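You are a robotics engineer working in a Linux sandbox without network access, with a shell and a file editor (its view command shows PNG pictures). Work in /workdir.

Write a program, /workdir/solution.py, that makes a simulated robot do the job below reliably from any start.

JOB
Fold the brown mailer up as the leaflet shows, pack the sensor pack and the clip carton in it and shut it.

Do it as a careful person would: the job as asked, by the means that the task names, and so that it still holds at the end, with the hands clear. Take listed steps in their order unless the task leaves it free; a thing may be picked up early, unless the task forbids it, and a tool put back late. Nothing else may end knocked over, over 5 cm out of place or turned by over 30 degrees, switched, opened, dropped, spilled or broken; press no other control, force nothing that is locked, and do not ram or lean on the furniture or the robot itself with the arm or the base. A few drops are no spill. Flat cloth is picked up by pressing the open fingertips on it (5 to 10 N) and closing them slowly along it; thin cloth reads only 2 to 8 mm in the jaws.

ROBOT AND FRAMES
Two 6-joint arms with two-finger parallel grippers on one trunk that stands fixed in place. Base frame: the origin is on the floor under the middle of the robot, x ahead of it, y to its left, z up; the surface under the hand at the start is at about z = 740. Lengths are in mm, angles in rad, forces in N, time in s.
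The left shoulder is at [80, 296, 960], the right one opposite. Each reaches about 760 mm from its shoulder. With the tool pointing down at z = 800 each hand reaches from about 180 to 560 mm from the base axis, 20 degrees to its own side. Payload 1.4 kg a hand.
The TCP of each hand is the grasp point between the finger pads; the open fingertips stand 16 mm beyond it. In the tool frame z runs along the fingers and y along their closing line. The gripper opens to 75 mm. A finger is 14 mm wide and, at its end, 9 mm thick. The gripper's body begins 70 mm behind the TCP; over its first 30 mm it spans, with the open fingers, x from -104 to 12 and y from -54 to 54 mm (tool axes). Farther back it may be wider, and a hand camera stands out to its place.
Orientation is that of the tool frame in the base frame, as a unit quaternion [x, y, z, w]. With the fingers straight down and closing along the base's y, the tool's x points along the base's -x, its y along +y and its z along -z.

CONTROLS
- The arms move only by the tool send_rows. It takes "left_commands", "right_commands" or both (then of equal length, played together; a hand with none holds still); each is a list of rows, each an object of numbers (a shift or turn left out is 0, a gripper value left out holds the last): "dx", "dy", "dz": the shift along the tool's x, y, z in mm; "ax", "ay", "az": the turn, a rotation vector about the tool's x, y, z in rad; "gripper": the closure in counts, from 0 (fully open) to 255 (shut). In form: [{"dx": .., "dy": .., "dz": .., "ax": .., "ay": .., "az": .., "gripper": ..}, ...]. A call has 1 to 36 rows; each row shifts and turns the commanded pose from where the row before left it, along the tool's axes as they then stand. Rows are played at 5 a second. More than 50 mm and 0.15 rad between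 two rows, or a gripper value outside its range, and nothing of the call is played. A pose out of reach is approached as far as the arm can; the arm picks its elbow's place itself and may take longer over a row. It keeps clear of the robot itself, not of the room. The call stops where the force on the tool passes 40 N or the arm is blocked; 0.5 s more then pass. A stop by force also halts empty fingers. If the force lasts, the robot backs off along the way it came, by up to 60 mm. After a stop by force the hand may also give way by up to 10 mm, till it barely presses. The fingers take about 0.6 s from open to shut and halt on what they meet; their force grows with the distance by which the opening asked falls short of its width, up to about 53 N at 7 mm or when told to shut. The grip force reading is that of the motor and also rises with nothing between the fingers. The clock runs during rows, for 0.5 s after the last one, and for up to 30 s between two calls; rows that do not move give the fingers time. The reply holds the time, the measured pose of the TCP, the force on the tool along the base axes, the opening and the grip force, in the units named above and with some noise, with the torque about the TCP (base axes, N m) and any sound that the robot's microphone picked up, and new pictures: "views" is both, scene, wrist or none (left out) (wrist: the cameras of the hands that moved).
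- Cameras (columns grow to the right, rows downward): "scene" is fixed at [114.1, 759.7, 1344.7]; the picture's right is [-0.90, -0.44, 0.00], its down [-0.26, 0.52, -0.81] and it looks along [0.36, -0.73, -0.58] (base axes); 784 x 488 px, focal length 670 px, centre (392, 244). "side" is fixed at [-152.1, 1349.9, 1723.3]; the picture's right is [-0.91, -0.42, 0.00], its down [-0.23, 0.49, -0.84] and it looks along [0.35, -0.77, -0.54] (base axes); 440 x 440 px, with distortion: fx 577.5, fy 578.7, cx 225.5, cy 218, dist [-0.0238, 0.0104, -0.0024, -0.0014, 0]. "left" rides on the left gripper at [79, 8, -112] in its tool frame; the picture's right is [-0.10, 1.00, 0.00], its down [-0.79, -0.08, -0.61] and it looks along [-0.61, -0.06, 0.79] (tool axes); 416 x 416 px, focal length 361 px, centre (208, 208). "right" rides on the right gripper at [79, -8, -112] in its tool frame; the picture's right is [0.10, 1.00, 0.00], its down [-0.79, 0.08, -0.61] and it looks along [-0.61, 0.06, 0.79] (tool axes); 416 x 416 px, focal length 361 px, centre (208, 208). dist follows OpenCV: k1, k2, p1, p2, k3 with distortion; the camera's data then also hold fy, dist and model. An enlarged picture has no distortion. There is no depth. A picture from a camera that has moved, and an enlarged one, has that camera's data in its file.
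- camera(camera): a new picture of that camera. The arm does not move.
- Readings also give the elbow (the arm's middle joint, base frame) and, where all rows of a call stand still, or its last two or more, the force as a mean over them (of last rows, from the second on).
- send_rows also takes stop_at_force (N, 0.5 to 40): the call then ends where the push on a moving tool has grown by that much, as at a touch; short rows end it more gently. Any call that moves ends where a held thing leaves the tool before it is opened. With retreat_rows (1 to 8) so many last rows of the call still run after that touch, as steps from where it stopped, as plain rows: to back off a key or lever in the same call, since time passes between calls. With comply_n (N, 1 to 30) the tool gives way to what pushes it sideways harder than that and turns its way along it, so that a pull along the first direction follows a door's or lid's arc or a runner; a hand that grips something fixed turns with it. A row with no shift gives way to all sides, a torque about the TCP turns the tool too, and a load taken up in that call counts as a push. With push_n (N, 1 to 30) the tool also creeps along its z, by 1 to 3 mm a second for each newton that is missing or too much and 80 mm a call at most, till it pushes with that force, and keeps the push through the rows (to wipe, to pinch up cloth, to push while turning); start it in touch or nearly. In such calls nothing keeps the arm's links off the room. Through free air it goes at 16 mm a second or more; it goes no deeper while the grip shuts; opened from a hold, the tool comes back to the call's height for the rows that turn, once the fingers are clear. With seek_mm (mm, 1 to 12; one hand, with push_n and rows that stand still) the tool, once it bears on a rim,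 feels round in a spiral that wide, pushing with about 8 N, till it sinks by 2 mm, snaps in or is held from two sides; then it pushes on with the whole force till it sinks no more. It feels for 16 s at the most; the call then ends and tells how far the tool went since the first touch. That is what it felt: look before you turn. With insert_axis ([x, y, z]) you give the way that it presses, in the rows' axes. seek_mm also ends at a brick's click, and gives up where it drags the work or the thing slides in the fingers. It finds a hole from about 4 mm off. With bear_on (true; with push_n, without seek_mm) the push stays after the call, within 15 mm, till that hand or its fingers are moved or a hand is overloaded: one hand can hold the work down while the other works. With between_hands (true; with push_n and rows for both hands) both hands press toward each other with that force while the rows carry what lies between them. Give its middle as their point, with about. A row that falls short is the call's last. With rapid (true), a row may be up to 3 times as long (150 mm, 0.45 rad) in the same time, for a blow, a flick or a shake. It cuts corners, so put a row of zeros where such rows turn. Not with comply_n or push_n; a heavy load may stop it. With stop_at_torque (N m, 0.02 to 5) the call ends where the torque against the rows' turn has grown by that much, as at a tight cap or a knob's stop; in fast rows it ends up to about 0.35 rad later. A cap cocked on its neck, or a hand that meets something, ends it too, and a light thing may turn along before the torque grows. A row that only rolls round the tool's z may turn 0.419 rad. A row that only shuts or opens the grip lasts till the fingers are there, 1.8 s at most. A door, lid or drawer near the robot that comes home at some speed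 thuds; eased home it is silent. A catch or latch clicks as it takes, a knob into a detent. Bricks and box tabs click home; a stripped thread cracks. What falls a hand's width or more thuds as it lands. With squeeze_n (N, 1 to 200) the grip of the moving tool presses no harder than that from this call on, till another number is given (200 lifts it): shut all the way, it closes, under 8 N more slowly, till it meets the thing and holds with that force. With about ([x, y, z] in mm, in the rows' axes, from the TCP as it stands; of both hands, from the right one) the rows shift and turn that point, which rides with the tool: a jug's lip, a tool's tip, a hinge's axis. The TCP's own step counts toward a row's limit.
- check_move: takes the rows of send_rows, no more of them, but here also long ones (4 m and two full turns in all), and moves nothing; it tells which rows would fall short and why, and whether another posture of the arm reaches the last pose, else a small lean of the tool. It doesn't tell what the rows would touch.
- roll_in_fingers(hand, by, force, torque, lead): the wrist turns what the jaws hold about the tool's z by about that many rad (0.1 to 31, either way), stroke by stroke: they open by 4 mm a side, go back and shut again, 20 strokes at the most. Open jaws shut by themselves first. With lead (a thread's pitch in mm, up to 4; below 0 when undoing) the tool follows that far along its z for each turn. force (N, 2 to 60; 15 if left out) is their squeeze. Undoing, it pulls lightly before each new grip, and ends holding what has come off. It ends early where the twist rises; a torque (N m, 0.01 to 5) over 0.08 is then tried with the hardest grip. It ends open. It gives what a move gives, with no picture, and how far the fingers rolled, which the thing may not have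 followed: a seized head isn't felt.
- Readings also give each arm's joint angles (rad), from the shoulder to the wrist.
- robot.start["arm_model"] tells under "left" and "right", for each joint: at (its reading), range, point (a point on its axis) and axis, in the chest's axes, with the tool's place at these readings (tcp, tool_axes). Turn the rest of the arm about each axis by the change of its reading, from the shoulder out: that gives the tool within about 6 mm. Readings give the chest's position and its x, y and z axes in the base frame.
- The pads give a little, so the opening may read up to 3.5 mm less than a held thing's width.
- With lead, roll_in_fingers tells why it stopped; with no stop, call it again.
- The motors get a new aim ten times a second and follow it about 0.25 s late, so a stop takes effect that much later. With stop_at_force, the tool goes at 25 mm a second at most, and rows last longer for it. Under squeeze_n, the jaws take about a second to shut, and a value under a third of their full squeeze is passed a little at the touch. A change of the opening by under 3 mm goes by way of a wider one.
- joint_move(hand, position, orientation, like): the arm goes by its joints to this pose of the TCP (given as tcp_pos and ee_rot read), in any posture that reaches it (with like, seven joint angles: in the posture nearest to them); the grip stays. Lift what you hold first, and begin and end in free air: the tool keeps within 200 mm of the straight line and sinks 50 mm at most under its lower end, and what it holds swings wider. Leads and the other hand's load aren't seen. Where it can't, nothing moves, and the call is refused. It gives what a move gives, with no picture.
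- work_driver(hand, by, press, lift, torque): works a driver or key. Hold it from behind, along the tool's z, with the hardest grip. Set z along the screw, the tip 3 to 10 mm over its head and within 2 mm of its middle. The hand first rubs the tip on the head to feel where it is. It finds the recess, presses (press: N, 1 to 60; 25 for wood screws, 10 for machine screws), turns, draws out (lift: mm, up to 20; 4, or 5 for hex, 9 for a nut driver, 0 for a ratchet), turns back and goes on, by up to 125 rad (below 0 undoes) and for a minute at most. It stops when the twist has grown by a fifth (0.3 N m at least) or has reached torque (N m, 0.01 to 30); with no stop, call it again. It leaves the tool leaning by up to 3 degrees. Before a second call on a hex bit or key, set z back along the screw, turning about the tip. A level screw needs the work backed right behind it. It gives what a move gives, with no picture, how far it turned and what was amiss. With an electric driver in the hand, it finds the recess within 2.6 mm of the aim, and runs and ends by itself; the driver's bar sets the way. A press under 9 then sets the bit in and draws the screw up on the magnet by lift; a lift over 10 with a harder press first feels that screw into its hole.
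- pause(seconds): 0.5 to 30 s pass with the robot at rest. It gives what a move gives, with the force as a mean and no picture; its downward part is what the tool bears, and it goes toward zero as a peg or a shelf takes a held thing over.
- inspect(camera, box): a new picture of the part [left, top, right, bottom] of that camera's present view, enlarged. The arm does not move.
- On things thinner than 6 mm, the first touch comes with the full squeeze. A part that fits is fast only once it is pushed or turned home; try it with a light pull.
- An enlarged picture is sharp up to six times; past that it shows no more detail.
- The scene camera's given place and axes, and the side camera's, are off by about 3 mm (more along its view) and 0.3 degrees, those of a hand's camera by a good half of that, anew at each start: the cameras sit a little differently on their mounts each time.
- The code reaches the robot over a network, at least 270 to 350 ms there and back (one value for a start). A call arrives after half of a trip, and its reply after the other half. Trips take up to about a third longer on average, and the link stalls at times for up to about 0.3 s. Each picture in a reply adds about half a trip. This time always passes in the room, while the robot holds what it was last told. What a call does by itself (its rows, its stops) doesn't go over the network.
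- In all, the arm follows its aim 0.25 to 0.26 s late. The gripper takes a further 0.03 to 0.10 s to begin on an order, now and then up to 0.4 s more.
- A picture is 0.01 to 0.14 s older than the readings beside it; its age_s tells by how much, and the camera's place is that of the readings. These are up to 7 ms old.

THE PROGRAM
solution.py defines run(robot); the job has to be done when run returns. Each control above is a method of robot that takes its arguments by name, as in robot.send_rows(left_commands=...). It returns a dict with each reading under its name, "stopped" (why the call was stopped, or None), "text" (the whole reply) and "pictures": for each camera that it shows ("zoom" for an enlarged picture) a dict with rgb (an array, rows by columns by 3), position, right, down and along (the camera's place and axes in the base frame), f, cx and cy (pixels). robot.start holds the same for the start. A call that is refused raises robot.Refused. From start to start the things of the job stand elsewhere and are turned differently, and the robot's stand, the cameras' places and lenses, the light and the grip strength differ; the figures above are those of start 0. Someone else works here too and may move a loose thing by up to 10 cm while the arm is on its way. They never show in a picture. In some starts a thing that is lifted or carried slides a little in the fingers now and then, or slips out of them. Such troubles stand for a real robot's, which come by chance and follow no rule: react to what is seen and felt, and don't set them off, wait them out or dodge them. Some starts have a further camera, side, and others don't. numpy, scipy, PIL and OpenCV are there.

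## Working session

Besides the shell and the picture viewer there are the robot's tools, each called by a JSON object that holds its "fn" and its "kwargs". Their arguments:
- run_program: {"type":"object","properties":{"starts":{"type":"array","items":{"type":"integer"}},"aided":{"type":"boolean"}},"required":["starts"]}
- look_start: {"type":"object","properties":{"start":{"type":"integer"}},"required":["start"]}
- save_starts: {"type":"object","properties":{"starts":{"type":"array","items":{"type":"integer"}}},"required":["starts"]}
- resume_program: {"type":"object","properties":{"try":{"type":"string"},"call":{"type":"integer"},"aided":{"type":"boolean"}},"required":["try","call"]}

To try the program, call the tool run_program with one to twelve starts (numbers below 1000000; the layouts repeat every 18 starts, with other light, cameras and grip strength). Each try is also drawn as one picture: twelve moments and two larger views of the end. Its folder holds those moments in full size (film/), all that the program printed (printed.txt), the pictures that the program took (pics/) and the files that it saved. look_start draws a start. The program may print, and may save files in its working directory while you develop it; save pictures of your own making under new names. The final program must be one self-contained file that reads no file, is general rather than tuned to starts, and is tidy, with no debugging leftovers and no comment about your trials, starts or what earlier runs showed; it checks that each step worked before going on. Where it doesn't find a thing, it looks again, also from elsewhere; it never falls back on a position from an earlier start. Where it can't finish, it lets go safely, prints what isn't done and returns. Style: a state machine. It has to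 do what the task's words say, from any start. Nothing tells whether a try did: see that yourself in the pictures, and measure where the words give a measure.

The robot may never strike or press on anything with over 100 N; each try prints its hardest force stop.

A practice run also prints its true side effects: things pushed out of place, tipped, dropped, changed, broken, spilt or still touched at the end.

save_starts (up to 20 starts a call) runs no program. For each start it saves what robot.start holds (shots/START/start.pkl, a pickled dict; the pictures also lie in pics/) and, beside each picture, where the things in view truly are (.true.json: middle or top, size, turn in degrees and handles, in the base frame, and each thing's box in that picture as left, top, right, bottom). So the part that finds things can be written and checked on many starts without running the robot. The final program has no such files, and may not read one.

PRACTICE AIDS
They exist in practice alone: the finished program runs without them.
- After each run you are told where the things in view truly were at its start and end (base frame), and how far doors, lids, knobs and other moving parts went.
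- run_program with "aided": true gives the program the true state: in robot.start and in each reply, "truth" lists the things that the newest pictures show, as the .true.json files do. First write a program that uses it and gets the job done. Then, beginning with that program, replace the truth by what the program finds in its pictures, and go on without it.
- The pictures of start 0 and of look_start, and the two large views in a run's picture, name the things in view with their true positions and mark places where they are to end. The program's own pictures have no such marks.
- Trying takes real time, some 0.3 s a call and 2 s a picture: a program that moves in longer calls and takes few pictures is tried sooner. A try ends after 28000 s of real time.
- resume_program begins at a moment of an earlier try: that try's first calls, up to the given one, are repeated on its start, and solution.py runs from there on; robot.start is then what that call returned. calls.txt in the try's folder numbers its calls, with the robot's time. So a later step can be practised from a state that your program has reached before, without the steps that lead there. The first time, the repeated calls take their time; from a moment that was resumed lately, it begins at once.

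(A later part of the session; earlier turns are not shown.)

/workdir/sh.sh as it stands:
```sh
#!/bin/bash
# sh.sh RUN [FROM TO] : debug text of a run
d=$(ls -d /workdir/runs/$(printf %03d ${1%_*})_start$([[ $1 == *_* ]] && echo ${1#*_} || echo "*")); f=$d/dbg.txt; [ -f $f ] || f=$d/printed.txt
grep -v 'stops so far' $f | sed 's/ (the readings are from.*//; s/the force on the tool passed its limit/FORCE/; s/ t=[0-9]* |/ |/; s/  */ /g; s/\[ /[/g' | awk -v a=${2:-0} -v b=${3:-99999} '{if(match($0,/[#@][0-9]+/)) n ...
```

{"fn": "run_program", "kwargs": {"starts": [36,37,38,39,40,41,42,44,46,47], "aided": true}}

```text
start 36: the program ran to its end; ended at 2258 s after 824 calls; force stops 0; side effects: none; picture: runs/063_start36/film.png
truly, at the start (base frame, mm): brown mailer middle [487.0, 204.0, 741.0], turned -165.0 degrees; sensor pack middle [367.0, 329.0, 748.0], turned 179.0 degrees; brown mailer inside top [489.0, 200.0, 742.0], turned -165.0 degrees; clip carton middle [418.0, -138.0, 748.0], turned -17.0 degrees; brown mailer right front ear middle [363.0, 253.0, 741.0], turned to -0.0 degrees (shut 90.0, open 0.0); brown mailer right lid wing middle [436.0, 18.0, 741.0], turned to 0.0 degrees (shut 90.0, open 0.0); brown mailer right back ear middle [406.0, 97.0, 741.0], turned to 0.0 degrees (shut 90.0, open 0.0); brown mailer right inner wall middle [317.0, 156.0, 741.0], turned to 0.0 degrees (shut 90.0, open 0.0); brown mailer right wall top middle [346.0, 165.0, 741.0], turned to 0.0 degrees (shut 90.0, open 0.0); brown mailer right outer wall middle [377.0, 173.0, 741.0], turned to -0.0 degrees (shut 90.0, open 0.0); brown mailer front wall middle [466.0, 283.0, 741.0], turned to 0.0 degrees (shut 90.0, open 0.0); brown mailer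 lid middle [531.0, 46.0, 741.0], turned to -0.0 degrees (shut 90.0, open 0.0); brown mailer back wall middle [509.0, 124.0, 741.0], turned to -0.0 degrees (shut 90.0, open 0.0); brown mailer tuck flap middle [552.0, -30.0, 741.0], turned to -0.0 degrees (shut 90.0, open 0.0); brown mailer left front ear middle [569.0, 310.0, 741.0], turned to -0.0 degrees (shut 90.0, open 0.0); brown mailer left outer wall middle [598.0, 234.0, 741.0], turned to -0.0 degrees (shut 90.0, open 0.0)
truly, at the end (base frame, mm): brown mailer right wall top middle [383.0, -93.0, 799.0], turned to 88.7 degrees (shut 90.0, open 0.0); brown mailer right outer wall middle [383.0, -95.0, 770.0], turned to 89.5 degrees (shut 90.0, open 0.0); brown mailer left wall top middle [392.0, 74.0, 799.0], turned to 88.1 degrees (shut 90.0, open 0.0); brown mailer right inner wall middle [384.0, -90.0, 771.0], turned to 90.6 degrees (shut 90.0, open 0.0); brown mailer left outer wall middle [392.0, 76.0, 770.0], turned to 89.5 degrees (shut 90.0, open 0.0); brown mailer left inner wall middle [392.0, 71.0, 771.0], turned to 91.2 degrees (shut 90.0, open 0.0); brown mailer left lid wing middle [398.0, 68.0, 775.0], turned to 89.0 degrees (shut 90.0, open 0.0); brown mailer lid middle [395.0, -10.0, 797.0], turned to 98.0 degrees (shut 90.0, open 0.0); brown mailer front wall middle [333.0, -7.0, 770.0], turned to 88.4 degrees (shut 90.0, open 0.0); brown mailer tuck flap middle [339.0, -7.0, 769.0], turned to 80.8 degrees (shut 90.0, open 0.0); brown mailer back wall middle [444.0, -12.0, 770.0], turned to 84.2 degrees (shut 90.0, open 0.0)
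truly, parts that move: brown mailer right front ear turns from 90 (shut) to 0 (open) degrees: -0 at the start, -9.7 to 162.6 on the way, 89.5 at the end; brown mailer right lid wing turns from 90 (shut) to 0 (open) degrees: 0 at the start, -1.6 to 117.7 on the way, 89 at the end; brown mailer right back ear turns from 90 (shut) to 0 (open) degrees: 0 at the start, -37.6 to 159.9 on the way, 89.5 at the end; brown mailer right inner wall turns from 90 (shut) to 0 (open) degrees: 0 at the start, 0 to 107.2 on the way, 90.6 at the end; brown mailer right wall top turns from 90 (shut) to 0 (open) degrees: 0 at the start, 0 to 102.5 on the way, 88.7 at the end; brown mailer right outer wall turns from 90 (shut) to 0 (open) degrees: -0 at the start, -2.9 to 90.7 on the way, 89.5 at the end; brown mailer front wall turns from 90 (shut) to 0 (open) degrees: 0 at the start, -34.2 to 145.7 on the way, 88.4 at the end; brown mailer lid turns from 90 (shut) to 0 (open) degrees: -0 at the start, -80 to 98.1 on the way, 98 at the end
END #824 t=2257 cpu=78 real=8249..169 | 388,-10,-93 f=88 b=84 lid=98 tuck=81 wR=89 wL=89

start 37: the program ran to its end; ended at 2353 s after 860 calls; force stops 0; side effects: none; picture: runs/063_start37/film.png
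truly, at the start (base frame, mm): brown mailer middle [537.0, -11.0, 741.0], turned 106.0 degrees; sensor pack middle [510.0, 335.0, 748.0], turned 54.0 degrees; brown mailer inside top [533.0, -12.0, 742.0], turned 106.0 degrees; clip carton middle [343.0, -330.0, 748.0], turned 5.0 degrees; brown mailer tuck flap middle [304.0, -78.0, 741.0], turned to -0.0 degrees (shut 90.0, open 0.0); brown mailer lid middle [380.0, -56.0, 741.0], turned to -0.0 degrees (shut 90.0, open 0.0); brown mailer left lid wing middle [406.0, -152.0, 741.0], turned to 0.0 degrees (shut 90.0, open 0.0); brown mailer right lid wing middle [351.0, 39.0, 741.0], turned to 0.0 degrees (shut 90.0, open 0.0); brown mailer back wall middle [458.0, -34.0, 741.0], turned to -0.0 degrees (shut 90.0, open 0.0); brown mailer right back ear middle [430.0, 69.0, 741.0], turned to 0.0 degrees (shut 90.0, open 0.0); brown mailer left back ear middle [489.0, -136.0, 741.0], turned to 0.0 degrees (shut 90.0, open 0.0); brown mailer right inner wall middle [488.0, 159.0, 741.0], turned to 0.0 degrees (shut 90.0, open 0.0); brown mailer right wall top middle [496.0, 130.0, 741.0], turned to 0.0 degrees (shut 90.0, open 0.0); brown mailer right outer wall middle [505.0, 100.0, 741.0], turned to -0.0 degrees (shut 90.0, open 0.0); brown mailer left outer wall middle [569.0, -121.0, 741.0], turned to -0.0 degrees (shut 90.0, open 0.0); brown mailer left wall top middle [578.0, -151.0, 741.0], turned to 0.0 degrees (shut 90.0, open 0.0)
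truly, at the end (base frame, mm): brown mailer right wall top middle [382.0, -93.0, 799.0], turned to 89.2 degrees (shut 90.0, open 0.0); brown mailer right outer wall middle [382.0, -95.0, 770.0], turned to 89.5 degrees (shut 90.0, open 0.0); brown mailer left wall top middle [389.0, 75.0, 799.0], turned to 88.0 degrees (shut 90.0, open 0.0); brown mailer right inner wall middle [382.0, -90.0, 771.0], turned to 90.1 degrees (shut 90.0, open 0.0); brown mailer left outer wall middle [389.0, 77.0, 770.0], turned to 89.5 degrees (shut 90.0, open 0.0); brown mailer left inner wall middle [389.0, 72.0, 771.0], turned to 91.3 degrees (shut 90.0, open 0.0); brown mailer lid middle [392.0, -9.0, 797.0], turned to 97.7 degrees (shut 90.0, open 0.0); brown mailer front wall middle [331.0, -6.0, 770.0], turned to 88.3 degrees (shut 90.0, open 0.0); brown mailer tuck flap middle [337.0, -7.0, 769.0], turned to 81.2 degrees (shut 90.0, open 0.0); brown mailer back wall middle [442.0, -11.0, 770.0], turned to 84.5 degrees (shut 90.0, open 0.0)
truly, parts that move: brown mailer tuck flap turns from 90 (shut) to 0 (open) degrees: -0 at the start, -4.7 to 113.3 on the way, 81.2 at the end; brown mailer lid turns from 90 (shut) to 0 (open) degrees: -0 at the start, -81 to 97.7 on the way, 97.7 at the end; brown mailer left lid wing turns from 90 (shut) to 0 (open) degrees: 0 at the start, -2.1 to 115 on the way, 89 at the end; brown mailer right lid wing turns from 90 (shut) to 0 (open) degrees: 0 at the start, -1.6 to 117.8 on the way, 89 at the end; brown mailer back wall turns from 90 (shut) to 0 (open) degrees: -0 at the start, -0 to 152.7 on the way, 84.5 at the end; brown mailer right back ear turns from 90 (shut) to 0 (open) degrees: 0 at the start, -39.1 to 157.3 on the way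, 89.4 at the end; brown mailer left back ear turns from 90 (shut) to 0 (open) degrees: 0 at the start, -39.1 to 158.2 on the way, 89.4 at the end; brown mailer right inner wall turns from 90 (shut) to 0 (open) degrees: 0 at the start, 0 to 107.6 on the way, 90.1 at the end
END #860 t=2352 cpu=80 real=8267..274 | 386,-10,-93 f=88 b=84 lid=98 tuck=81 wR=89 wL=89

start 38: the program ran to its end; ended at 2022 s after 736 calls; force stops 0; side effects: none; picture: runs/063_start38/film.png
truly, at the start (base frame, mm): brown mailer middle [440.0, 150.0, 741.0], turned -114.0 degrees; sensor pack middle [463.0, 444.0, 748.0], turned 76.0 degrees; brown mailer inside top [444.0, 148.0, 742.0], turned -114.0 degrees; clip carton middle [571.0, -158.0, 748.0], turned -128.0 degrees; brown mailer left front ear middle [409.0, 280.0, 741.0], turned to -0.0 degrees (shut 90.0, open 0.0)
truly, at the end (base frame, mm): brown mailer middle [362.0, -78.0, 741.0], turned -74.0 degrees; sensor pack middle [357.0, -76.0, 750.0], turned -74.0 degrees; brown mailer inside top [366.0, -77.0, 742.0], turned -74.0 degrees; clip carton middle [357.0, -74.0, 767.0], turned -74.0 degrees; brown mailer right wall top middle [385.0, -159.0, 799.0], turned to 88.7 degrees (shut 90.0, open 0.0); brown mailer right front ear middle [355.0, -167.0, 769.0], turned to 89.5 degrees (shut 90.0, open 0.0); brown mailer right outer wall middle [386.0, -161.0, 770.0], turned to 89.5 degrees (shut 90.0, open 0.0); brown mailer right inner wall middle [384.0, -156.0, 771.0], turned to 90.8 degrees (shut 90.0, open 0.0); brown mailer right lid wing middle [471.0, -150.0, 842.0], turned to -0.5 degrees (shut 90.0, open 0.0); brown mailer front wall middle [309.0, -93.0, 770.0], turned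 to 87.3 degrees (shut 90.0, open 0.0); brown mailer lid middle [442.0, -55.0, 841.0], turned to -38.3 degrees (shut 90.0, open 0.0); brown mailer left lid wing middle [416.0, 41.0, 842.0], turned to 0.6 degrees (shut 90.0, open 0.0); brown mailer back wall middle [413.0, -63.0, 770.0], turned to 91.2 degrees (shut 90.0, open 0.0); brown mailer tuck flap middle [487.0, -42.0, 903.0], turned to 0.6 degrees (shut 90.0, open 0.0); brown mailer left wall top middle [339.0, 2.0, 799.0], turned to 88.7 degrees (shut 90.0, open 0.0); brown mailer left inner wall middle [339.0, 0.0, 771.0], turned to 91.6 degrees (shut 90.0, open 0.0)
truly, parts that move: brown mailer left front ear turns from 90 (shut) to 0 (open) degrees: -0 at the start, -8.8 to 165.5 on the way, 89.5 at the end; brown mailer front wall turns from 90 (shut) to 0 (open) degrees: 0 at the start, -37.1 to 145.3 on the way, 87.3 at the end; brown mailer left outer wall turns from 90 (shut) to 0 (open) degrees: -0 at the start, -2.3 to 90.4 on the way, 89.6 at the end; brown mailer left wall top turns from 90 (shut) to 0 (open) degrees: 0 at the start, 0 to 103 on the way, 88.7 at the end; brown mailer left inner wall turns from 90 (shut) to 0 (open) degrees: 0 at the start, 0 to 106.9 on the way, 91.6 at the end; brown mailer right front ear turns from 90 (shut) to 0 (open) degrees: -0 at the start, -8.8 to 164.5 on the way, 89.5 at the end; brown mailer left back ear turns from 90 (shut) to 0 (open) degrees: 0 at the start, -38 to 154.3 on the way, 89.5 at the end; brown mailer back wall turns from 90 (shut) to 0 (open) degrees: -0 at the start, -0 to 152.4 on the way, 91.2 at the end
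END #736 t=2021 cpu=135 real=8251..9936 | 358,-81,-74 f=87 b=91 lid=-38

start 39: the program ran to its end; ended at 2367 s after 848 calls; force stops 0; side effects: none; picture: runs/063_start39/film.png
truly, at the start (base frame, mm): brown mailer middle [380.0, -37.0, 741.0], turned -27.0 degrees; sensor pack middle [286.0, 257.0, 748.0], turned -133.0 degrees; brown mailer inside top [381.0, -33.0, 742.0], turned -27.0 degrees; clip carton middle [476.0, -292.0, 748.0], turned -150.0 degrees; brown mailer left back ear middle [321.0, 84.0, 741.0], turned to 0.0 degrees (shut 90.0, open 0.0); brown mailer right front ear middle [438.0, -157.0, 741.0], turned to -0.0 degrees (shut 90.0, open 0.0); brown mailer left lid wing middle [367.0, 155.0, 741.0], turned to 0.0 degrees (shut 90.0, open 0.0); brown mailer front wall middle [342.0, -110.0, 741.0], turned to 0.0 degrees (shut 90.0, open 0.0); brown mailer left outer wall middle [277.0, 16.0, 741.0], turned to -0.0 degrees (shut 90.0, open 0.0); brown mailer left wall top middle [249.0, 30.0, 741.0], turned to 0.0 degrees (shut 90.0, open 0.0); brown mailer left inner wall middle [222.0, 44.0, 741.0], turned to 0.0 degrees (shut 90.0, open 0.0); brown mailer back wall middle [417.0, 37.0, 741.0], turned to -0.0 degrees (shut 90.0, open 0.0); brown mailer lid middle [454.0, 109.0, 741.0], turned to -0.0 degrees (shut 90.0, open 0.0); brown mailer right outer wall middle [482.0, -89.0, 741.0], turned to -0.0 degrees (shut 90.0, open 0.0); brown mailer right wall top middle [510.0, -103.0, 741.0], turned to 0.0 degrees (shut 90.0, open 0.0); brown mailer left front ear middle [248.0, -60.0, 741.0], turned to -0.0 degrees (shut 90.0, open 0.0)
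truly, at the end (base frame, mm): brown mailer middle [381.0, 31.0, 741.0], turned -108.0 degrees; sensor pack middle [376.0, 31.0, 750.0], turned 74.0 degrees; clip carton middle [377.0, 34.0, 767.0], turned -107.0 degrees; brown mailer left lid wing middle [401.0, 107.0, 812.0], turned to 88.1 degrees (shut 90.0, open 0.0); brown mailer left wall top middle [407.0, 111.0, 799.0], turned to 96.2 degrees (shut 90.0, open 0.0); brown mailer right lid wing middle [358.0, -66.0, 830.0], turned to -3.6 degrees (shut 90.0, open 0.0); brown mailer left outer wall middle [408.0, 113.0, 770.0], turned to 89.6 degrees (shut 90.0, open 0.0); brown mailer tuck flap middle [326.0, 49.0, 847.0], turned to 60.4 degrees (shut 90.0, open 0.0); brown mailer left inner wall middle [406.0, 108.0, 770.0], turned to 83.1 degrees (shut 90.0, open 0.0); brown mailer right wall top middle [355.0, -49.0, 799.0], turned to 96.8 degrees (shut 90.0, open 0.0); brown mailer right outer wall middle [354.0, -51.0, 770.0], turned to 89.6 degrees (shut 90.0, open 0.0); brown mailer right inner wall middle [355.0, -46.0, 770.0], turned to 83.3 degrees (shut 90.0, open 0.0); brown mailer front wall middle [329.0, 48.0, 770.0], turned to 88.8 degrees (shut 90.0, open 0.0); brown mailer lid middle [389.0, 28.0, 829.0], turned to 54.3 degrees (shut 90.0, open 0.0)
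truly, parts that move: brown mailer left back ear turns from 90 (shut) to 0 (open) degrees: 0 at the start, -44.8 to 157.4 on the way, 89.5 at the end; brown mailer right front ear turns from 90 (shut) to 0 (open) degrees: -0 at the start, -11.6 to 163.6 on the way, 89.5 at the end; brown mailer left lid wing turns from 90 (shut) to 0 (open) degrees: 0 at the start, -1.8 to 143.3 on the way, 88.1 at the end; brown mailer front wall turns from 90 (shut) to 0 (open) degrees: 0 at the start, -35.5 to 146.7 on the way, 88.8 at the end; brown mailer left outer wall turns from 90 (shut) to 0 (open) degrees: -0 at the start, -3.3 to 90.5 on the way, 89.6 at the end; brown mailer left wall top turns from 90 (shut) to 0 (open) degrees: 0 at the start, -0.1 to 102.8 on the way, 96.2 at the end; brown mailer left inner wall turns from 90 (shut) to 0 (open) degrees: 0 at the start, -0.1 to 107.3 on the way, 83.1 at the end; brown mailer back wall turns from 90 (shut) to 0 (open) degrees: -0 at the start, -0.1 to 154 on the way, 91.3 at the end
END #848 t=2366 cpu=83 real=8248..276 | 380,27,-108 f=89 b=91 lid=54 tuck=60 tR=97 iR=83 wR=-4 tL=96 iL=83 wL=88

start 40: the program ran to its end; ended at 2211 s after 786 calls; force stops 0; side effects: none; picture: runs/063_start40/film.png
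truly, at the start (base frame, mm): brown mailer middle [412.0, 8.0, 741.0], turned -53.0 degrees; sensor pack middle [380.0, 341.0, 748.0], turned -115.0 degrees; brown mailer inside top [415.0, 10.0, 742.0], turned -53.0 degrees; clip carton middle [348.0, -199.0, 748.0], turned 160.0 degrees; brown mailer left back ear middle [411.0, 142.0, 741.0], turned to 0.0 degrees (shut 90.0, open 0.0); brown mailer left wall top middle [323.0, 124.0, 741.0], turned to 0.0 degrees (shut 90.0, open 0.0); brown mailer left inner wall middle [304.0, 149.0, 741.0], turned to 0.0 degrees (shut 90.0, open 0.0); brown mailer left outer wall middle [342.0, 99.0, 741.0], turned to -0.0 degrees (shut 90.0, open 0.0); brown mailer front wall middle [346.0, -42.0, 741.0], turned to 0.0 degrees (shut 90.0, open 0.0); brown mailer right front ear middle [412.0, -126.0, 741.0], turned to -0.0 degrees (shut 90.0, open 0.0); brown mailer left lid wing middle [483.0, 187.0, 741.0], turned to 0.0 degrees (shut 90.0, open 0.0); brown mailer left front ear middle [283.0, 44.0, 741.0], turned to -0.0 degrees (shut 90.0, open 0.0); brown mailer back wall middle [477.0, 58.0, 741.0], turned to -0.0 degrees (shut 90.0, open 0.0); brown mailer right outer wall middle [481.0, -84.0, 741.0], turned to -0.0 degrees (shut 90.0, open 0.0); brown mailer lid middle [542.0, 107.0, 741.0], turned to -0.0 degrees (shut 90.0, open 0.0); brown mailer right wall top middle [500.0, -109.0, 741.0], turned to 0.0 degrees (shut 90.0, open 0.0)
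truly, at the end (base frame, mm): brown mailer middle [392.0, -10.0, 741.0], turned -91.0 degrees; brown mailer right wall top middle [390.0, -94.0, 799.0], turned to 88.6 degrees (shut 90.0, open 0.0); brown mailer right outer wall middle [390.0, -96.0, 770.0], turned to 89.5 degrees (shut 90.0, open 0.0); brown mailer right inner wall middle [390.0, -91.0, 771.0], turned to 90.7 degrees (shut 90.0, open 0.0); brown mailer left wall top middle [394.0, 74.0, 799.0], turned to 88.1 degrees (shut 90.0, open 0.0); brown mailer left outer wall middle [394.0, 76.0, 770.0], turned to 89.5 degrees (shut 90.0, open 0.0); brown mailer left inner wall middle [394.0, 71.0, 771.0], turned to 91.2 degrees (shut 90.0, open 0.0); brown mailer left lid wing middle [400.0, 68.0, 775.0], turned to 89.0 degrees (shut 90.0, open 0.0); brown mailer lid middle [399.0, -10.0, 797.0], turned to 97.9 degrees (shut 90.0, open 0.0); brown mailer front wall middle [338.0, -9.0, 770.0], turned to 88.9 degrees (shut 90.0, open 0.0); brown mailer tuck flap middle [344.0, -9.0, 769.0], turned to 80.9 degrees (shut 90.0, open 0.0); brown mailer back wall middle [448.0, -11.0, 770.0], turned to 84.3 degrees (shut 90.0, open 0.0)
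truly, parts that move: brown mailer left back ear turns from 90 (shut) to 0 (open) degrees: 0 at the start, -38.9 to 157.1 on the way, 89.4 at the end; brown mailer left wall top turns from 90 (shut) to 0 (open) degrees: 0 at the start, -0.1 to 102.9 on the way, 88.1 at the end; brown mailer left inner wall turns from 90 (shut) to 0 (open) degrees: 0 at the start, 0 to 106.8 on the way, 91.2 at the end; brown mailer left outer wall turns from 90 (shut) to 0 (open) degrees: -0 at the start, -3.1 to 90.5 on the way, 89.5 at the end; brown mailer front wall turns from 90 (shut) to 0 (open) degrees: 0 at the start, -36.5 to 147 on the way, 88.9 at the end; brown mailer right front ear turns from 90 (shut) to 0 (open) degrees: -0 at the start, -12.3 to 164 on the way, 89.5 at the end; brown mailer left lid wing turns from 90 (shut) to 0 (open) degrees: 0 at the start, -1.8 to 112.4 on the way, 89 at the end; brown mailer left front ear turns from 90 (shut) to 0 (open) degrees: -0 at the start, -12.3 to 166 on the way, 89.5 at the end
END #786 t=2210 cpu=75 real=8249..132 | 394,-8,-91 f=89 b=84 lid=98 tuck=81 wR=89 wL=89

start 41: the program ran to its end; ended at 2150 s after 787 calls; force stops 1, the hardest at 40 N; side effects: none; picture: runs/063_start41/film.png
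truly, at the start (base frame, mm): brown mailer middle [372.0, -50.0, 741.0], turned -70.0 degrees; sensor pack middle [329.0, 347.0, 748.0], turned -22.0 degrees; brown mailer inside top [375.0, -49.0, 742.0], turned -70.0 degrees; clip carton middle [328.0, -361.0, 748.0], turned -117.0 degrees; brown mailer right front ear middle [333.0, -178.0, 741.0], turned to -0.0 degrees (shut 90.0, open 0.0); brown mailer front wall middle [294.0, -79.0, 741.0], turned to 0.0 degrees (shut 90.0, open 0.0); brown mailer right outer wall middle [411.0, -158.0, 741.0], turned to -0.0 degrees (shut 90.0, open 0.0); brown mailer right wall top middle [422.0, -187.0, 741.0], turned to 0.0 degrees (shut 90.0, open 0.0); brown mailer right inner wall middle [433.0, -216.0, 741.0], turned to 0.0 degrees (shut 90.0, open 0.0); brown mailer left inner wall middle [310.0, 116.0, 741.0], turned to 0.0 degrees (shut 90.0, open 0.0); brown mailer left wall top middle [321.0, 87.0, 741.0], turned to 0.0 degrees (shut 90.0, open 0.0); brown mailer left outer wall middle [332.0, 58.0, 741.0], turned to -0.0 degrees (shut 90.0, open 0.0); brown mailer left front ear middle [259.0, 22.0, 741.0], turned to -0.0 degrees (shut 90.0, open 0.0); brown mailer right back ear middle [484.0, -122.0, 741.0], turned to 0.0 degrees (shut 90.0, open 0.0); brown mailer left back ear middle [410.0, 78.0, 741.0], turned to 0.0 degrees (shut 90.0, open 0.0); brown mailer back wall middle [449.0, -22.0, 741.0], turned to -0.0 degrees (shut 90.0, open 0.0)
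truly, at the end (base frame, mm): brown mailer right wall top middle [385.0, -88.0, 799.0], turned to 88.3 degrees (shut 90.0, open 0.0); brown mailer left wall top middle [392.0, 79.0, 799.0], turned to 88.7 degrees (shut 90.0, open 0.0); brown mailer right outer wall middle [385.0, -91.0, 770.0], turned to 89.5 degrees (shut 90.0, open 0.0); brown mailer right inner wall middle [385.0, -85.0, 771.0], turned to 90.9 degrees (shut 90.0, open 0.0); brown mailer left outer wall middle [392.0, 81.0, 770.0], turned to 89.5 degrees (shut 90.0, open 0.0); brown mailer left inner wall middle [392.0, 76.0, 771.0], turned to 90.6 degrees (shut 90.0, open 0.0); brown mailer lid middle [388.0, -5.0, 797.0], turned to 90.9 degrees (shut 90.0, open 0.0); brown mailer front wall middle [335.0, -2.0, 770.0], turned to 88.9 degrees (shut 90.0, open 0.0); brown mailer tuck flap middle [337.0, -2.0, 769.0], turned to 88.6 degrees (shut 90.0, open 0.0); brown mailer back wall middle [441.0, -7.0, 770.0], turned to 91.3 degrees (shut 90.0, open 0.0)
truly, parts that move: brown mailer right front ear turns from 90 (shut) to 0 (open) degrees: -0 at the start, -9.8 to 165.5 on the way, 89.5 at the end; brown mailer front wall turns from 90 (shut) to 0 (open) degrees: 0 at the start, -32 to 145.8 on the way, 88.9 at the end; brown mailer right outer wall turns from 90 (shut) to 0 (open) degrees: -0 at the start, -2.3 to 90.7 on the way, 89.5 at the end; brown mailer right wall top turns from 90 (shut) to 0 (open) degrees: 0 at the start, 0 to 102.7 on the way, 88.3 at the end; brown mailer right inner wall turns from 90 (shut) to 0 (open) degrees: 0 at the start, 0 to 107.4 on the way, 90.9 at the end; brown mailer left inner wall turns from 90 (shut) to 0 (open) degrees: 0 at the start, 0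 to 107.7 on the way, 90.6 at the end; brown mailer left wall top turns from 90 (shut) to 0 (open) degrees: 0 at the start, 0 to 100.9 on the way, 88.7 at the end; brown mailer left outer wall turns from 90 (shut) to 0 (open) degrees: -0 at the start, -2.9 to 89.8 on the way, 89.5 at the end
END #787 t=2149 cpu=76 real=8286..140 | 388,-6,-92 f=89 b=91 lid=91 tuck=89 wR=89 wL=89

start 42: the program ran to its end; ended at 2000 s after 736 calls; force stops 0; side effects: none; picture: runs/063_start42/film.png
truly, at the start (base frame, mm): brown mailer middle [476.0, 142.0, 741.0], turned -163.0 degrees; sensor pack middle [477.0, 492.0, 748.0], turned 60.0 degrees; brown mailer inside top [477.0, 139.0, 742.0], turned -163.0 degrees; clip carton middle [556.0, -193.0, 748.0], turned -28.0 degrees; brown mailer right front ear middle [350.0, 190.0, 741.0], turned to -0.0 degrees (shut 90.0, open 0.0); brown mailer right outer wall middle [365.0, 110.0, 741.0], turned to -0.0 degrees (shut 90.0, open 0.0); brown mailer right wall top middle [335.0, 101.0, 741.0], turned to -0.0 degrees (shut 90.0, open 0.0); brown mailer front wall middle [452.0, 221.0, 741.0], turned to 0.0 degrees (shut 90.0, open 0.0); brown mailer right inner wall middle [306.0, 92.0, 741.0], turned to -0.0 degrees (shut 90.0, open 0.0); brown mailer right back ear middle [396.0, 35.0, 741.0], turned to 0.0 degrees (shut 90.0, open 0.0); brown mailer left front ear middle [555.0, 250.0, 741.0], turned to -0.0 degrees (shut 90.0, open 0.0); brown mailer back wall middle [499.0, 63.0, 741.0], turned to -0.0 degrees (shut 90.0, open 0.0); brown mailer left outer wall middle [586.0, 175.0, 741.0], turned to -0.0 degrees (shut 90.0, open 0.0); brown mailer right lid wing middle [428.0, -44.0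, 741.0], turned to 0.0 degrees (shut 90.0, open 0.0); brown mailer left wall top middle [616.0, 184.0, 741.0], turned to 0.0 degrees (shut 90.0, open 0.0); brown mailer left back ear middle [601.0, 95.0, 741.0], turned to 0.0 degrees (shut 90.0, open 0.0)
truly, at the end (base frame, mm): brown mailer middle [365.0, -85.0, 741.0], turned -74.0 degrees; sensor pack middle [363.0, -87.0, 750.0], turned -74.0 degrees; brown mailer inside top [369.0, -83.0, 742.0], turned -74.0 degrees; clip carton middle [363.0, -84.0, 767.0], turned 106.0 degrees; brown mailer right wall top middle [389.0, -165.0, 799.0], turned to 89.4 degrees (shut 90.0, open 0.0); brown mailer right front ear middle [359.0, -174.0, 769.0], turned to 89.5 degrees (shut 90.0, open 0.0); brown mailer right outer wall middle [389.0, -167.0, 770.0], turned to 89.5 degrees (shut 90.0, open 0.0); brown mailer right inner wall middle [388.0, -162.0, 771.0], turned to 90.0 degrees (shut 90.0, open 0.0); brown mailer right lid wing middle [476.0, -156.0, 841.0], turned to -0.6 degrees (shut 90.0, open 0.0); brown mailer front wall middle [313.0, -100.0, 770.0], turned to 87.6 degrees (shut 90.0, open 0.0); brown mailer lid middle [447.0, -61.0, 840.0], turned to -39.7 degrees (shut 90.0, open 0.0); brown mailer left lid wing middle [421.0, 34.0, 841.0], turned to -0.6 degrees (shut 90.0, open 0.0); brown mailer back wall middle [416.0, -70.0, 770.0], turned to 91.1 degrees (shut 90.0, open 0.0); brown mailer tuck flap middle [494.0, -48.0, 901.0], turned to 0.7 degrees (shut 90.0, open 0.0); brown mailer left wall top middle [342.0, -4.0, 799.0], turned to 90.1 degrees (shut 90.0, open 0.0); brown mailer left inner wall middle [343.0, -6.0, 771.0], turned to 90.2 degrees (shut 90.0, open 0.0)
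truly, parts that move: brown mailer right front ear turns from 90 (shut) to 0 (open) degrees: -0 at the start, -11.6 to 162.3 on the way, 89.5 at the end; brown mailer right outer wall turns from 90 (shut) to 0 (open) degrees: -0 at the start, -3.3 to 90.6 on the way, 89.5 at the end; brown mailer right wall top turns from 90 (shut) to 0 (open) degrees: -0 at the start, -0 to 102.7 on the way, 89.4 at the end; brown mailer front wall turns from 90 (shut) to 0 (open) degrees: 0 at the start, -35.5 to 146.7 on the way, 87.6 at the end; brown mailer right inner wall turns from 90 (shut) to 0 (open) degrees: -0 at the start, -0 to 107.8 on the way, 90 at the end; brown mailer right back ear turns from 90 (shut) to 0 (open) degrees: 0 at the start, -18.7 to 157.6 on the way, 89.5 at the end; brown mailer left front ear turns from 90 (shut) to 0 (open) degrees: -0 at the start, -11.6 to 166.7 on the way, 89.5 at the end; brown mailer back wall turns from 90 (shut) to 0 (open) degrees: -0 at the start, -0.1 to 152.2 on the way, 91.1 at the end
END #736 t=1999 cpu=125 real=8271..9938 | 365,-83,-74 f=88 b=91 lid=-40

start 44: the program ran to its end; ended at 1992 s after 715 calls; force stops 0; side effects: none; picture: runs/063_start44/film.png
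truly, at the start (base frame, mm): brown mailer middle [467.0, 21.0, 741.0], turned 70.0 degrees; sensor pack middle [490.0, 407.0, 748.0], turned -137.0 degrees; brown mailer inside top [463.0, 22.0, 742.0], turned 70.0 degrees; clip carton middle [410.0, -259.0, 748.0], turned -167.0 degrees; brown mailer left back ear middle [355.0, -53.0, 741.0], turned to 0.0 degrees (shut 90.0, open 0.0); brown mailer left lid wing middle [278.0, -17.0, 741.0], turned to 0.0 degrees (shut 90.0, open 0.0); brown mailer left wall top middle [418.0, -117.0, 741.0], turned to 0.0 degrees (shut 90.0, open 0.0); brown mailer left outer wall middle [428.0, -88.0, 741.0], turned to -0.0 degrees (shut 90.0, open 0.0); brown mailer left inner wall middle [407.0, -146.0, 741.0], turned to 0.0 degrees (shut 90.0, open 0.0); brown mailer back wall middle [389.0, 48.0, 741.0], turned to -0.0 degrees (shut 90.0, open 0.0); brown mailer lid middle [312.0, 75.0, 741.0], turned to -0.0 degrees (shut 90.0, open 0.0); brown mailer right lid wing middle [344.0, 169.0, 741.0], turned to 0.0 degrees (shut 90.0, open 0.0); brown mailer tuck flap middle [238.0, 102.0, 741.0], turned to -0.0 degrees (shut 90.0, open 0.0); brown mailer left front ear middle [507.0, -107.0, 741.0], turned to -0.0 degrees (shut 90.0, open 0.0); brown mailer right back ear middle [426.0, 148.0, 741.0], turned to 0.0 degrees (shut 90.0, open 0.0); brown mailer front wall middle [544.0, -7.0, 741.0], turned to 0.0 degrees (shut 90.0, open 0.0)
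truly, at the end (base frame, mm): brown mailer middle [410.0, 62.0, 741.0], turned -91.0 degrees; sensor pack middle [409.0, 58.0, 751.0], turned 89.0 degrees; brown mailer inside top [414.0, 62.0, 742.0], turned -91.0 degrees; clip carton middle [409.0, 64.0, 767.0], turned -91.0 degrees; brown mailer left lid wing middle [429.0, 160.0, 840.0], turned to -3.2 degrees (shut 90.0, open 0.0); brown mailer left wall top middle [412.0, 145.0, 799.0], turned to 92.3 degrees (shut 90.0, open 0.0); brown mailer left outer wall middle [412.0, 148.0, 770.0], turned to 89.6 degrees (shut 90.0, open 0.0); brown mailer left inner wall middle [412.0, 143.0, 770.0], turned to 88.1 degrees (shut 90.0, open 0.0); brown mailer tuck flap middle [376.0, 62.0, 897.0], turned to -0.9 degrees (shut 90.0, open 0.0); brown mailer lid middle [428.0, 61.0, 838.0], turned to 40.4 degrees (shut 90.0, open 0.0); brown mailer front wall middle [356.0, 63.0, 770.0], turned to 88.2 degrees (shut 90.0, open 0.0); brown mailer right lid wing middle [425.0, -38.0, 839.0], turned to -0.5 degrees (shut 90.0, open 0.0); brown mailer right wall top middle [409.0, -22.0, 799.0], turned to 97.1 degrees (shut 90.0, open 0.0); brown mailer back wall middle [463.0, 61.0, 770.0], turned to 91.3 degrees (shut 90.0, open 0.0); brown mailer right outer wall middle [409.0, -24.0, 770.0], turned to 89.6 degrees (shut 90.0, open 0.0); brown mailer right inner wall middle [409.0, -20.0, 770.0], turned to 83.3 degrees (shut 90.0, open 0.0)
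truly, parts that move: brown mailer left back ear turns from 90 (shut) to 0 (open) degrees: 0 at the start, -18.4 to 158.9 on the way, 89.5 at the end; brown mailer left lid wing turns from 90 (shut) to 0 (open) degrees: 0 at the start, -15.8 to 1.9 on the way, -3.2 at the end; brown mailer left wall top turns from 90 (shut) to 0 (open) degrees: 0 at the start, -0.1 to 100.6 on the way, 92.3 at the end; brown mailer left outer wall turns from 90 (shut) to 0 (open) degrees: -0 at the start, -3 to 90.2 on the way, 89.6 at the end; brown mailer left inner wall turns from 90 (shut) to 0 (open) degrees: 0 at the start, 0 to 108.3 on the way, 88.1 at the end; brown mailer back wall turns from 90 (shut) to 0 (open) degrees: -0 at the start, -0 to 152.1 on the way, 91.3 at the end; brown mailer lid turns from 90 (shut) to 0 (open) degrees: -0 at the start, -80.8 to 74.1 on the way, 40.4 at the end; brown mailer right lid wing turns from 90 (shut) to 0 (open) degrees: 0 at the start, -14.7 to 2.3 on the way, -0.5 at the end
END #715 t=1991 cpu=68 real=8269..9936 | 409,62,-91 f=88 b=91 lid=40 tR=97 iR=83 wL=-3

start 46: the program ran to its end; ended at 2036 s after 731 calls; force stops 0; side effects: none; picture: runs/063_start46/film.png
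truly, at the start (base frame, mm): brown mailer middle [301.0, -117.0, 741.0], turned -141.0 degrees; sensor pack middle [283.0, 207.0, 748.0], turned 130.0 degrees; brown mailer inside top [303.0, -120.0, 742.0], turned -141.0 degrees; clip carton middle [253.0, -397.0, 748.0], turned -94.0 degrees; brown mailer left front ear middle [332.0, 13.0, 741.0], turned to -0.0 degrees (shut 90.0, open 0.0); brown mailer front wall middle [249.0, -53.0, 741.0], turned to 0.0 degrees (shut 90.0, open 0.0); brown mailer left outer wall middle [390.0, -44.0, 741.0], turned to -0.0 degrees (shut 90.0, open 0.0); brown mailer left wall top middle [414.0, -24.0, 741.0], turned to 0.0 degrees (shut 90.0, open 0.0); brown mailer left inner wall middle [438.0, -5.0, 741.0], turned to 0.0 degrees (shut 90.0, open 0.0); brown mailer right front ear middle [167.0, -122.0, 741.0], turned to -0.0 degrees (shut 90.0, open 0.0); brown mailer right back ear middle [269.0, -247.0, 741.0], turned to 0.0 degrees (shut 90.0, open 0.0); brown mailer right lid wing middle [329.0, -307.0, 741.0], turned to 0.0 degrees (shut 90.0, open 0.0); brown mailer left back ear middle [435.0, -112.0, 741.0], turned to 0.0 degrees (shut 90.0, open 0.0); brown mailer right outer wall middle [212.0, -190.0, 741.0], turned to -0.0 degrees (shut 90.0, open 0.0); brown mailer back wall middle [353.0, -181.0, 741.0], turned to -0.0 degrees (shut 90.0, open 0.0); brown mailer right wall top middle [188.0, -209.0, 741.0], turned to -0.0 degrees (shut 90.0, open 0.0)
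truly, at the end (base frame, mm): brown mailer middle [403.0, -9.0, 741.0], turned -89.0 degrees; sensor pack middle [409.0, -15.0, 750.0], turned 90.0 degrees; brown mailer inside top [407.0, -9.0, 742.0], turned -89.0 degrees; clip carton middle [410.0, -13.0, 767.0], turned 90.0 degrees; brown mailer right lid wing middle [423.0, -108.0, 841.0], turned to 0.1 degrees (shut 90.0, open 0.0); brown mailer left lid wing middle [420.0, 90.0, 842.0], turned to -2.7 degrees (shut 90.0, open 0.0); brown mailer right wall top middle [404.0, -93.0, 799.0], turned to 92.6 degrees (shut 90.0, open 0.0); brown mailer left wall top middle [401.0, 74.0, 799.0], turned to 90.8 degrees (shut 90.0, open 0.0); brown mailer right outer wall middle [404.0, -95.0, 770.0], turned to 89.6 degrees (shut 90.0, open 0.0); brown mailer right inner wall middle [404.0, -91.0, 770.0], turned to 87.7 degrees (shut 90.0, open 0.0); brown mailer left outer wall middle [401.0, 77.0, 770.0], turned to 89.6 degrees (shut 90.0, open 0.0); brown mailer tuck flap middle [374.0, -10.0, 902.0], turned to -0.9 degrees (shut 90.0, open 0.0); brown mailer lid middle [422.0, -9.0, 840.0], turned to 37.1 degrees (shut 90.0, open 0.0); brown mailer front wall middle [349.0, -11.0, 770.0], turned to 89.7 degrees (shut 90.0, open 0.0); brown mailer back wall middle [455.0, -8.0, 770.0], turned to 91.3 degrees (shut 90.0, open 0.0)
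truly, parts that move: brown mailer left front ear turns from 90 (shut) to 0 (open) degrees: -0 at the start, -11.9 to 167.2 on the way, 89.5 at the end; brown mailer front wall turns from 90 (shut) to 0 (open) degrees: 0 at the start, -37.1 to 146.8 on the way, 89.7 at the end; brown mailer left outer wall turns from 90 (shut) to 0 (open) degrees: -0 at the start, -2.7 to 90.4 on the way, 89.6 at the end; brown mailer left wall top turns from 90 (shut) to 0 (open) degrees: 0 at the start, 0 to 102.5 on the way, 90.8 at the end; brown mailer left inner wall turns from 90 (shut) to 0 (open) degrees: 0 at the start, 0 to 107.1 on the way, 89.6 at the end; brown mailer right front ear turns from 90 (shut) to 0 (open) degrees: -0 at the start, -11.9 to 170 on the way, 89.5 at the end; brown mailer right back ear turns from 90 (shut) to 0 (open) degrees: 0 at the start, -36.8 to 153.1 on the way, 89.5 at the end; brown mailer right lid wing turns from 90 (shut) to 0 (open) degrees: 0 at the start, -12.5 to 31.2 on the way, 0.1 at the end
END #731 t=2034 cpu=75 real=8290..9993 | 405,-9,-89 f=90 b=91 lid=37 wL=-3

start 47: the program ran to its end; ended at 1876 s after 671 calls; force stops 0; side effects: none; picture: runs/063_start47/film.png
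truly, at the start (base frame, mm): brown mailer middle [470.0, 210.0, 741.0], turned 110.0 degrees; sensor pack middle [510.0, 458.0, 748.0], turned 139.0 degrees; brown mailer inside top [466.0, 208.0, 742.0], turned 110.0 degrees; clip carton middle [485.0, -260.0, 748.0], turned -100.0 degrees; brown mailer right inner wall middle [411.0, 377.0, 741.0], turned to 0.0 degrees (shut 90.0, open 0.0); brown mailer right wall top middle [421.0, 347.0, 741.0], turned to 0.0 degrees (shut 90.0, open 0.0); brown mailer right back ear middle [358.0, 283.0, 741.0], turned to 0.0 degrees (shut 90.0, open 0.0); brown mailer right outer wall middle [431.0, 318.0, 741.0], turned to -0.0 degrees (shut 90.0, open 0.0); brown mailer right lid wing middle [281.0, 247.0, 741.0], turned to 0.0 degrees (shut 90.0, open 0.0); brown mailer right front ear middle [510.0, 338.0, 741.0], turned to -0.0 degrees (shut 90.0, open 0.0)
truly, at the end (base frame, mm): brown mailer middle [382.0, 53.0, 741.0], turned -85.0 degrees; sensor pack middle [383.0, 49.0, 750.0], turned 94.0 degrees; brown mailer inside top [386.0, 53.0, 742.0], turned -85.0 degrees; clip carton middle [380.0, 57.0, 767.0], turned 94.0 degrees; brown mailer left lid wing middle [392.0, 153.0, 841.0], turned to -1.2 degrees (shut 90.0, open 0.0); brown mailer left wall top middle [375.0, 136.0, 799.0], turned to 95.1 degrees (shut 90.0, open 0.0); brown mailer left front ear middle [344.0, 133.0, 769.0], turned to 89.5 degrees (shut 90.0, open 0.0); brown mailer left outer wall middle [375.0, 138.0, 770.0], turned to 89.6 degrees (shut 90.0, open 0.0); brown mailer left inner wall middle [375.0, 134.0, 770.0], turned to 85.3 degrees (shut 90.0, open 0.0); brown mailer tuck flap middle [351.0, 50.0, 900.0], turned to -0.3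 degrees (shut 90.0, open 0.0); brown mailer lid middle [400.0, 54.0, 839.0], turned to 38.4 degrees (shut 90.0, open 0.0); brown mailer right lid wing middle [408.0, -44.0, 841.0], turned to -1.1 degrees (shut 90.0, open 0.0); brown mailer front wall middle [327.0, 48.0, 770.0], turned to 87.5 degrees (shut 90.0, open 0.0); brown mailer right wall top middle [389.0, -31.0, 799.0], turned to 96.6 degrees (shut 90.0, open 0.0); brown mailer back wall middle [434.0, 57.0, 770.0], turned to 91.3 degrees (shut 90.0, open 0.0); brown mailer right outer wall middle [389.0, -33.0, 770.0], turned to 89.6 degrees (shut 90.0, open 0.0)
truly, parts that move: brown mailer right inner wall turns from 90 (shut) to 0 (open) degrees: 0 at the start, 0 to 106.6 on the way, 83.5 at the end; brown mailer right wall top turns from 90 (shut) to 0 (open) degrees: 0 at the start, 0 to 102.6 on the way, 96.6 at the end; brown mailer right back ear turns from 90 (shut) to 0 (open) degrees: 0 at the start, -40.9 to 160.4 on the way, 89.5 at the end; brown mailer right outer wall turns from 90 (shut) to 0 (open) degrees: -0 at the start, -3.3 to 90.7 on the way, 89.6 at the end; brown mailer right lid wing turns from 90 (shut) to 0 (open) degrees: 0 at the start, -11.2 to 2 on the way, -1.1 at the end; brown mailer right front ear turns from 90 (shut) to 0 (open) degrees: -0 at the start, -8.8 to 164.4 on the way, 89.5 at the end; brown mailer back wall turns from 90 (shut) to 0 (open) degrees: -0 at the start, -0.1 to 153.1 on the way, 91.3 at the end; brown mailer lid turns from 90 (shut) to 0 (open) degrees: -0 at the start, -81.6 to 74.5 on the way, 38.4 at the end
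END #671 t=1875 cpu=60 real=8268..9843 | 381,55,-85 f=88 b=91 lid=38 tR=97 iR=84 tL=95 iL=85
```

```bash
cd /workdir && for s in 38 44 46; do echo "== $s"; n=$(grep -n 'PACK SENSOR' runs/063_start$s/dbg.txt | head -1 | sed 's/.*@\([0-9]*\).*/\1/'); W=135 ./sh.sh 63_$s $n | grep -v "pick \|held \|laid " | head -24; done
```

```text
== 38
@505 PACK SENSOR PACK | 421,-5,-91 f=87 b=91 lid=-42
@538 PACK CLIP CARTON | 420,-5,-92 f=87 b=91 lid=-42
@570 FOLD WINGS | 420,-5,-92 f=87 b=91 lid=-42
 #576 wings [-123.2 73.5 89.4] err[3.3 -7.4 0.4] F[0.4 0.5 0.4] g0 | 353,-80,-71 f=87 b=91 lid=-36
 fit q0.30 err [-1.4 107.8] -179.9 f+6 lid+77
 fit q0.32 err [-1.5 107. ] -180.0 f+9 lid+77
 fit q0.26 err [-0.5 106.9] 180.0 f+21 lid+78
fold wings: the mailer is not seen clearly
@619 FOLD WINGS | 358,-81,-74 f=87 b=91 lid=-38
fold wings: the right hand cannot reach there
 fit q0.27 err [-0.6 107.4] -179.9 f+25 lid+78
 fit q0.26 err [-0.5 107.2] -180.0 f+25 lid+78
 fit q0.27 err [-0.7 107.1] -180.0 f+25 lid+78
fold wings: the mailer is not seen clearly
@658 FOLD WINGS | 358,-81,-74 f=87 b=91 lid=-38
fold wings: the right hand cannot reach there
 fit q0.26 err [-0.6 106.9] 180.0 f+9 lid+78
 fit q0.25 err [-0.4 107.2] -180.0 f+9 lid+78
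 fit q0.26 err [-0.6 107.2] -179.9 f+9 lid+78
fold wings: the mailer is not seen clearly
@697 FOLD WINGS | 358,-81,-74 f=87 b=91 lid=-38
fold wings: the right hand cannot reach there
 fit q0.26 err [-0.7 107.1] -180.0 f+21 lid+78
 fit q0.27 err [-0.5 107.4] -180.0 f+25 lid+78
== 44
@526 PACK SENSOR PACK | 425,-5,-88 f=87 b=91 lid=-39
@559 PACK CLIP CARTON | 425,-5,-88 f=87 b=91 lid=-39
@591 FOLD WINGS | 425,-5,-88 f=87 b=91 lid=-39
 #597 wings [-51.3 7.6 107.8] err[9.6 5. 18.9] F[-2.9 0.9 4.6] g0 | 414,9,-64 f=87 b=91 lid=50 tuck=-8 z743.0 t2
@627 CARRY TO PACK | 406,9,-65 f=87 b=91 lid=12
 #627 carry left [40, 0, 15] 11.6 
 #632 pinched [41.3 -53.7 35.7] err[2.2 -0.2 4.7] F[-0.7 -1.3 0.3] g2 | 406,9,-65 f=87 b=91 lid=12 z743.0 t2
 fit q0.89 err [-0.9 0.1] -0.2 beR+6
@649 FOLD WINGS | 422,7,-89 f=88 b=91 lid=12
 #654 wings [-50.4 -24.9 94.2] err[5.6 0.3 5.3] F[-1. -0.1 1.4] g0 | 415,22,-89 f=88 b=91 lid=74 wR=-15 wL=-16 z742.0 t1
@671 FOLD WINGS | 415,22,-89 f=88 b=91 lid=36 wL=-3
 #676 wings [-64.9 -29.5 95.6] err[4.9 2.2 6.8] F[-1.3 0.9 0.8] g0 | 415,23,-88 f=88 b=91 lid=74 tR=94 iR=86 wR=-10 wL=-12
@693 FOLD WINGS | 415,23,-88 f=88 b=91 lid=39 tR=94 iR=86 wR=-2 wL=-3
 #698 wings [-22.1 -29.5 96.5] err[8.2 -0.4 7.4] F[-0.1 0.4 0.3] g0 | 409,62,-91 f=88 b=91 lid=74 tR=97 iR=83 wR=-8 wL=-12
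@715 FOLD WINGS | 409,62,-91 f=88 b=91 lid=40 tR=97 iR=83 wL=-3
END #715 t=1991 cpu=68 real=8269..9936 | 409,62,-91 f=88 b=91 lid=40 tR=97 iR=83 wL=-3
== 46
@506 PACK SENSOR PACK | 424,-6,-89 f=88 b=91 lid=-40
@538 PACK CLIP CARTON | 425,-7,-89 f=88 b=91 lid=-40
@571 FOLD WINGS | 425,-7,-89 f=88 b=91 lid=-40
 #577 wings [-88.2 106.9 119. ] err[18.7 17. 29.8] F[-1.4 3. 3.4] g0 | 362,-74,-62 f=88 b=91 lid=-32 wL=-3
@607 CARRY TO PACK | 362,-74,-62 f=88 b=91 lid=-30
 #607 carry left [-40, 0, 0] 11.8 
 #612 pinched [-41.9 -53.4 29.4] err[-1.5 0.3 -1.6] F[-1.3 -0.1 0.5] g2 | 362,-74,-62 f=88 b=91 lid=-30 z742.0 t1
@629 FOLD WINGS | 414,-2,-90 f=90 b=91 lid=-30
 #635 wings [-29.2 45. 97.7] err[8.7 3.3 9. ] F[-0.2 1.2 1.3] g0 | 344,26,-84 f=90 b=91 lid=26 wR=31 wL=6
@665 CARRY TO PACK | 343,26,-84 f=90 b=91 lid=5 wR=24
 #665 carry left [40, 0, 15] 11.7 
 #670 pinched [39.1 -54.2 28.3] err[-1.1 -0.7 -2.7] F[-0.3 -0.3 0.1] g2 | 342,26,-83 f=90 b=91 lid=5 wR=24
@687 FOLD WINGS | 416,-0,-90 f=90 b=91 lid=5 wR=24
 #692 wings [-72.2 -13.7 97.4] err[6.5 2.5 8.6] F[-0.7 1.6 2.2] g0 | 402,-9,-88 f=90 b=91 lid=71 wR=-11 wL=-15
@709 FOLD WINGS | 402,-9,-88 f=90 b=91 lid=32 wL=-2
 #714 wings [-63.5 -35.3 95.7] err[6.4 1.6 7.2] F[0.4 1.1 0.3] g0 | 405,-10,-89 f=90 b=91 lid=74 tR=93 wR=-12 wL=-14
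@731 FOLD WINGS | 405,-9,-89 f=90 b=91 lid=37 wL=-3
END #731 t=2034 cpu=75 real=8290..9993 | 405,-9,-89 f=90 b=91 lid=37 wL=-3
```

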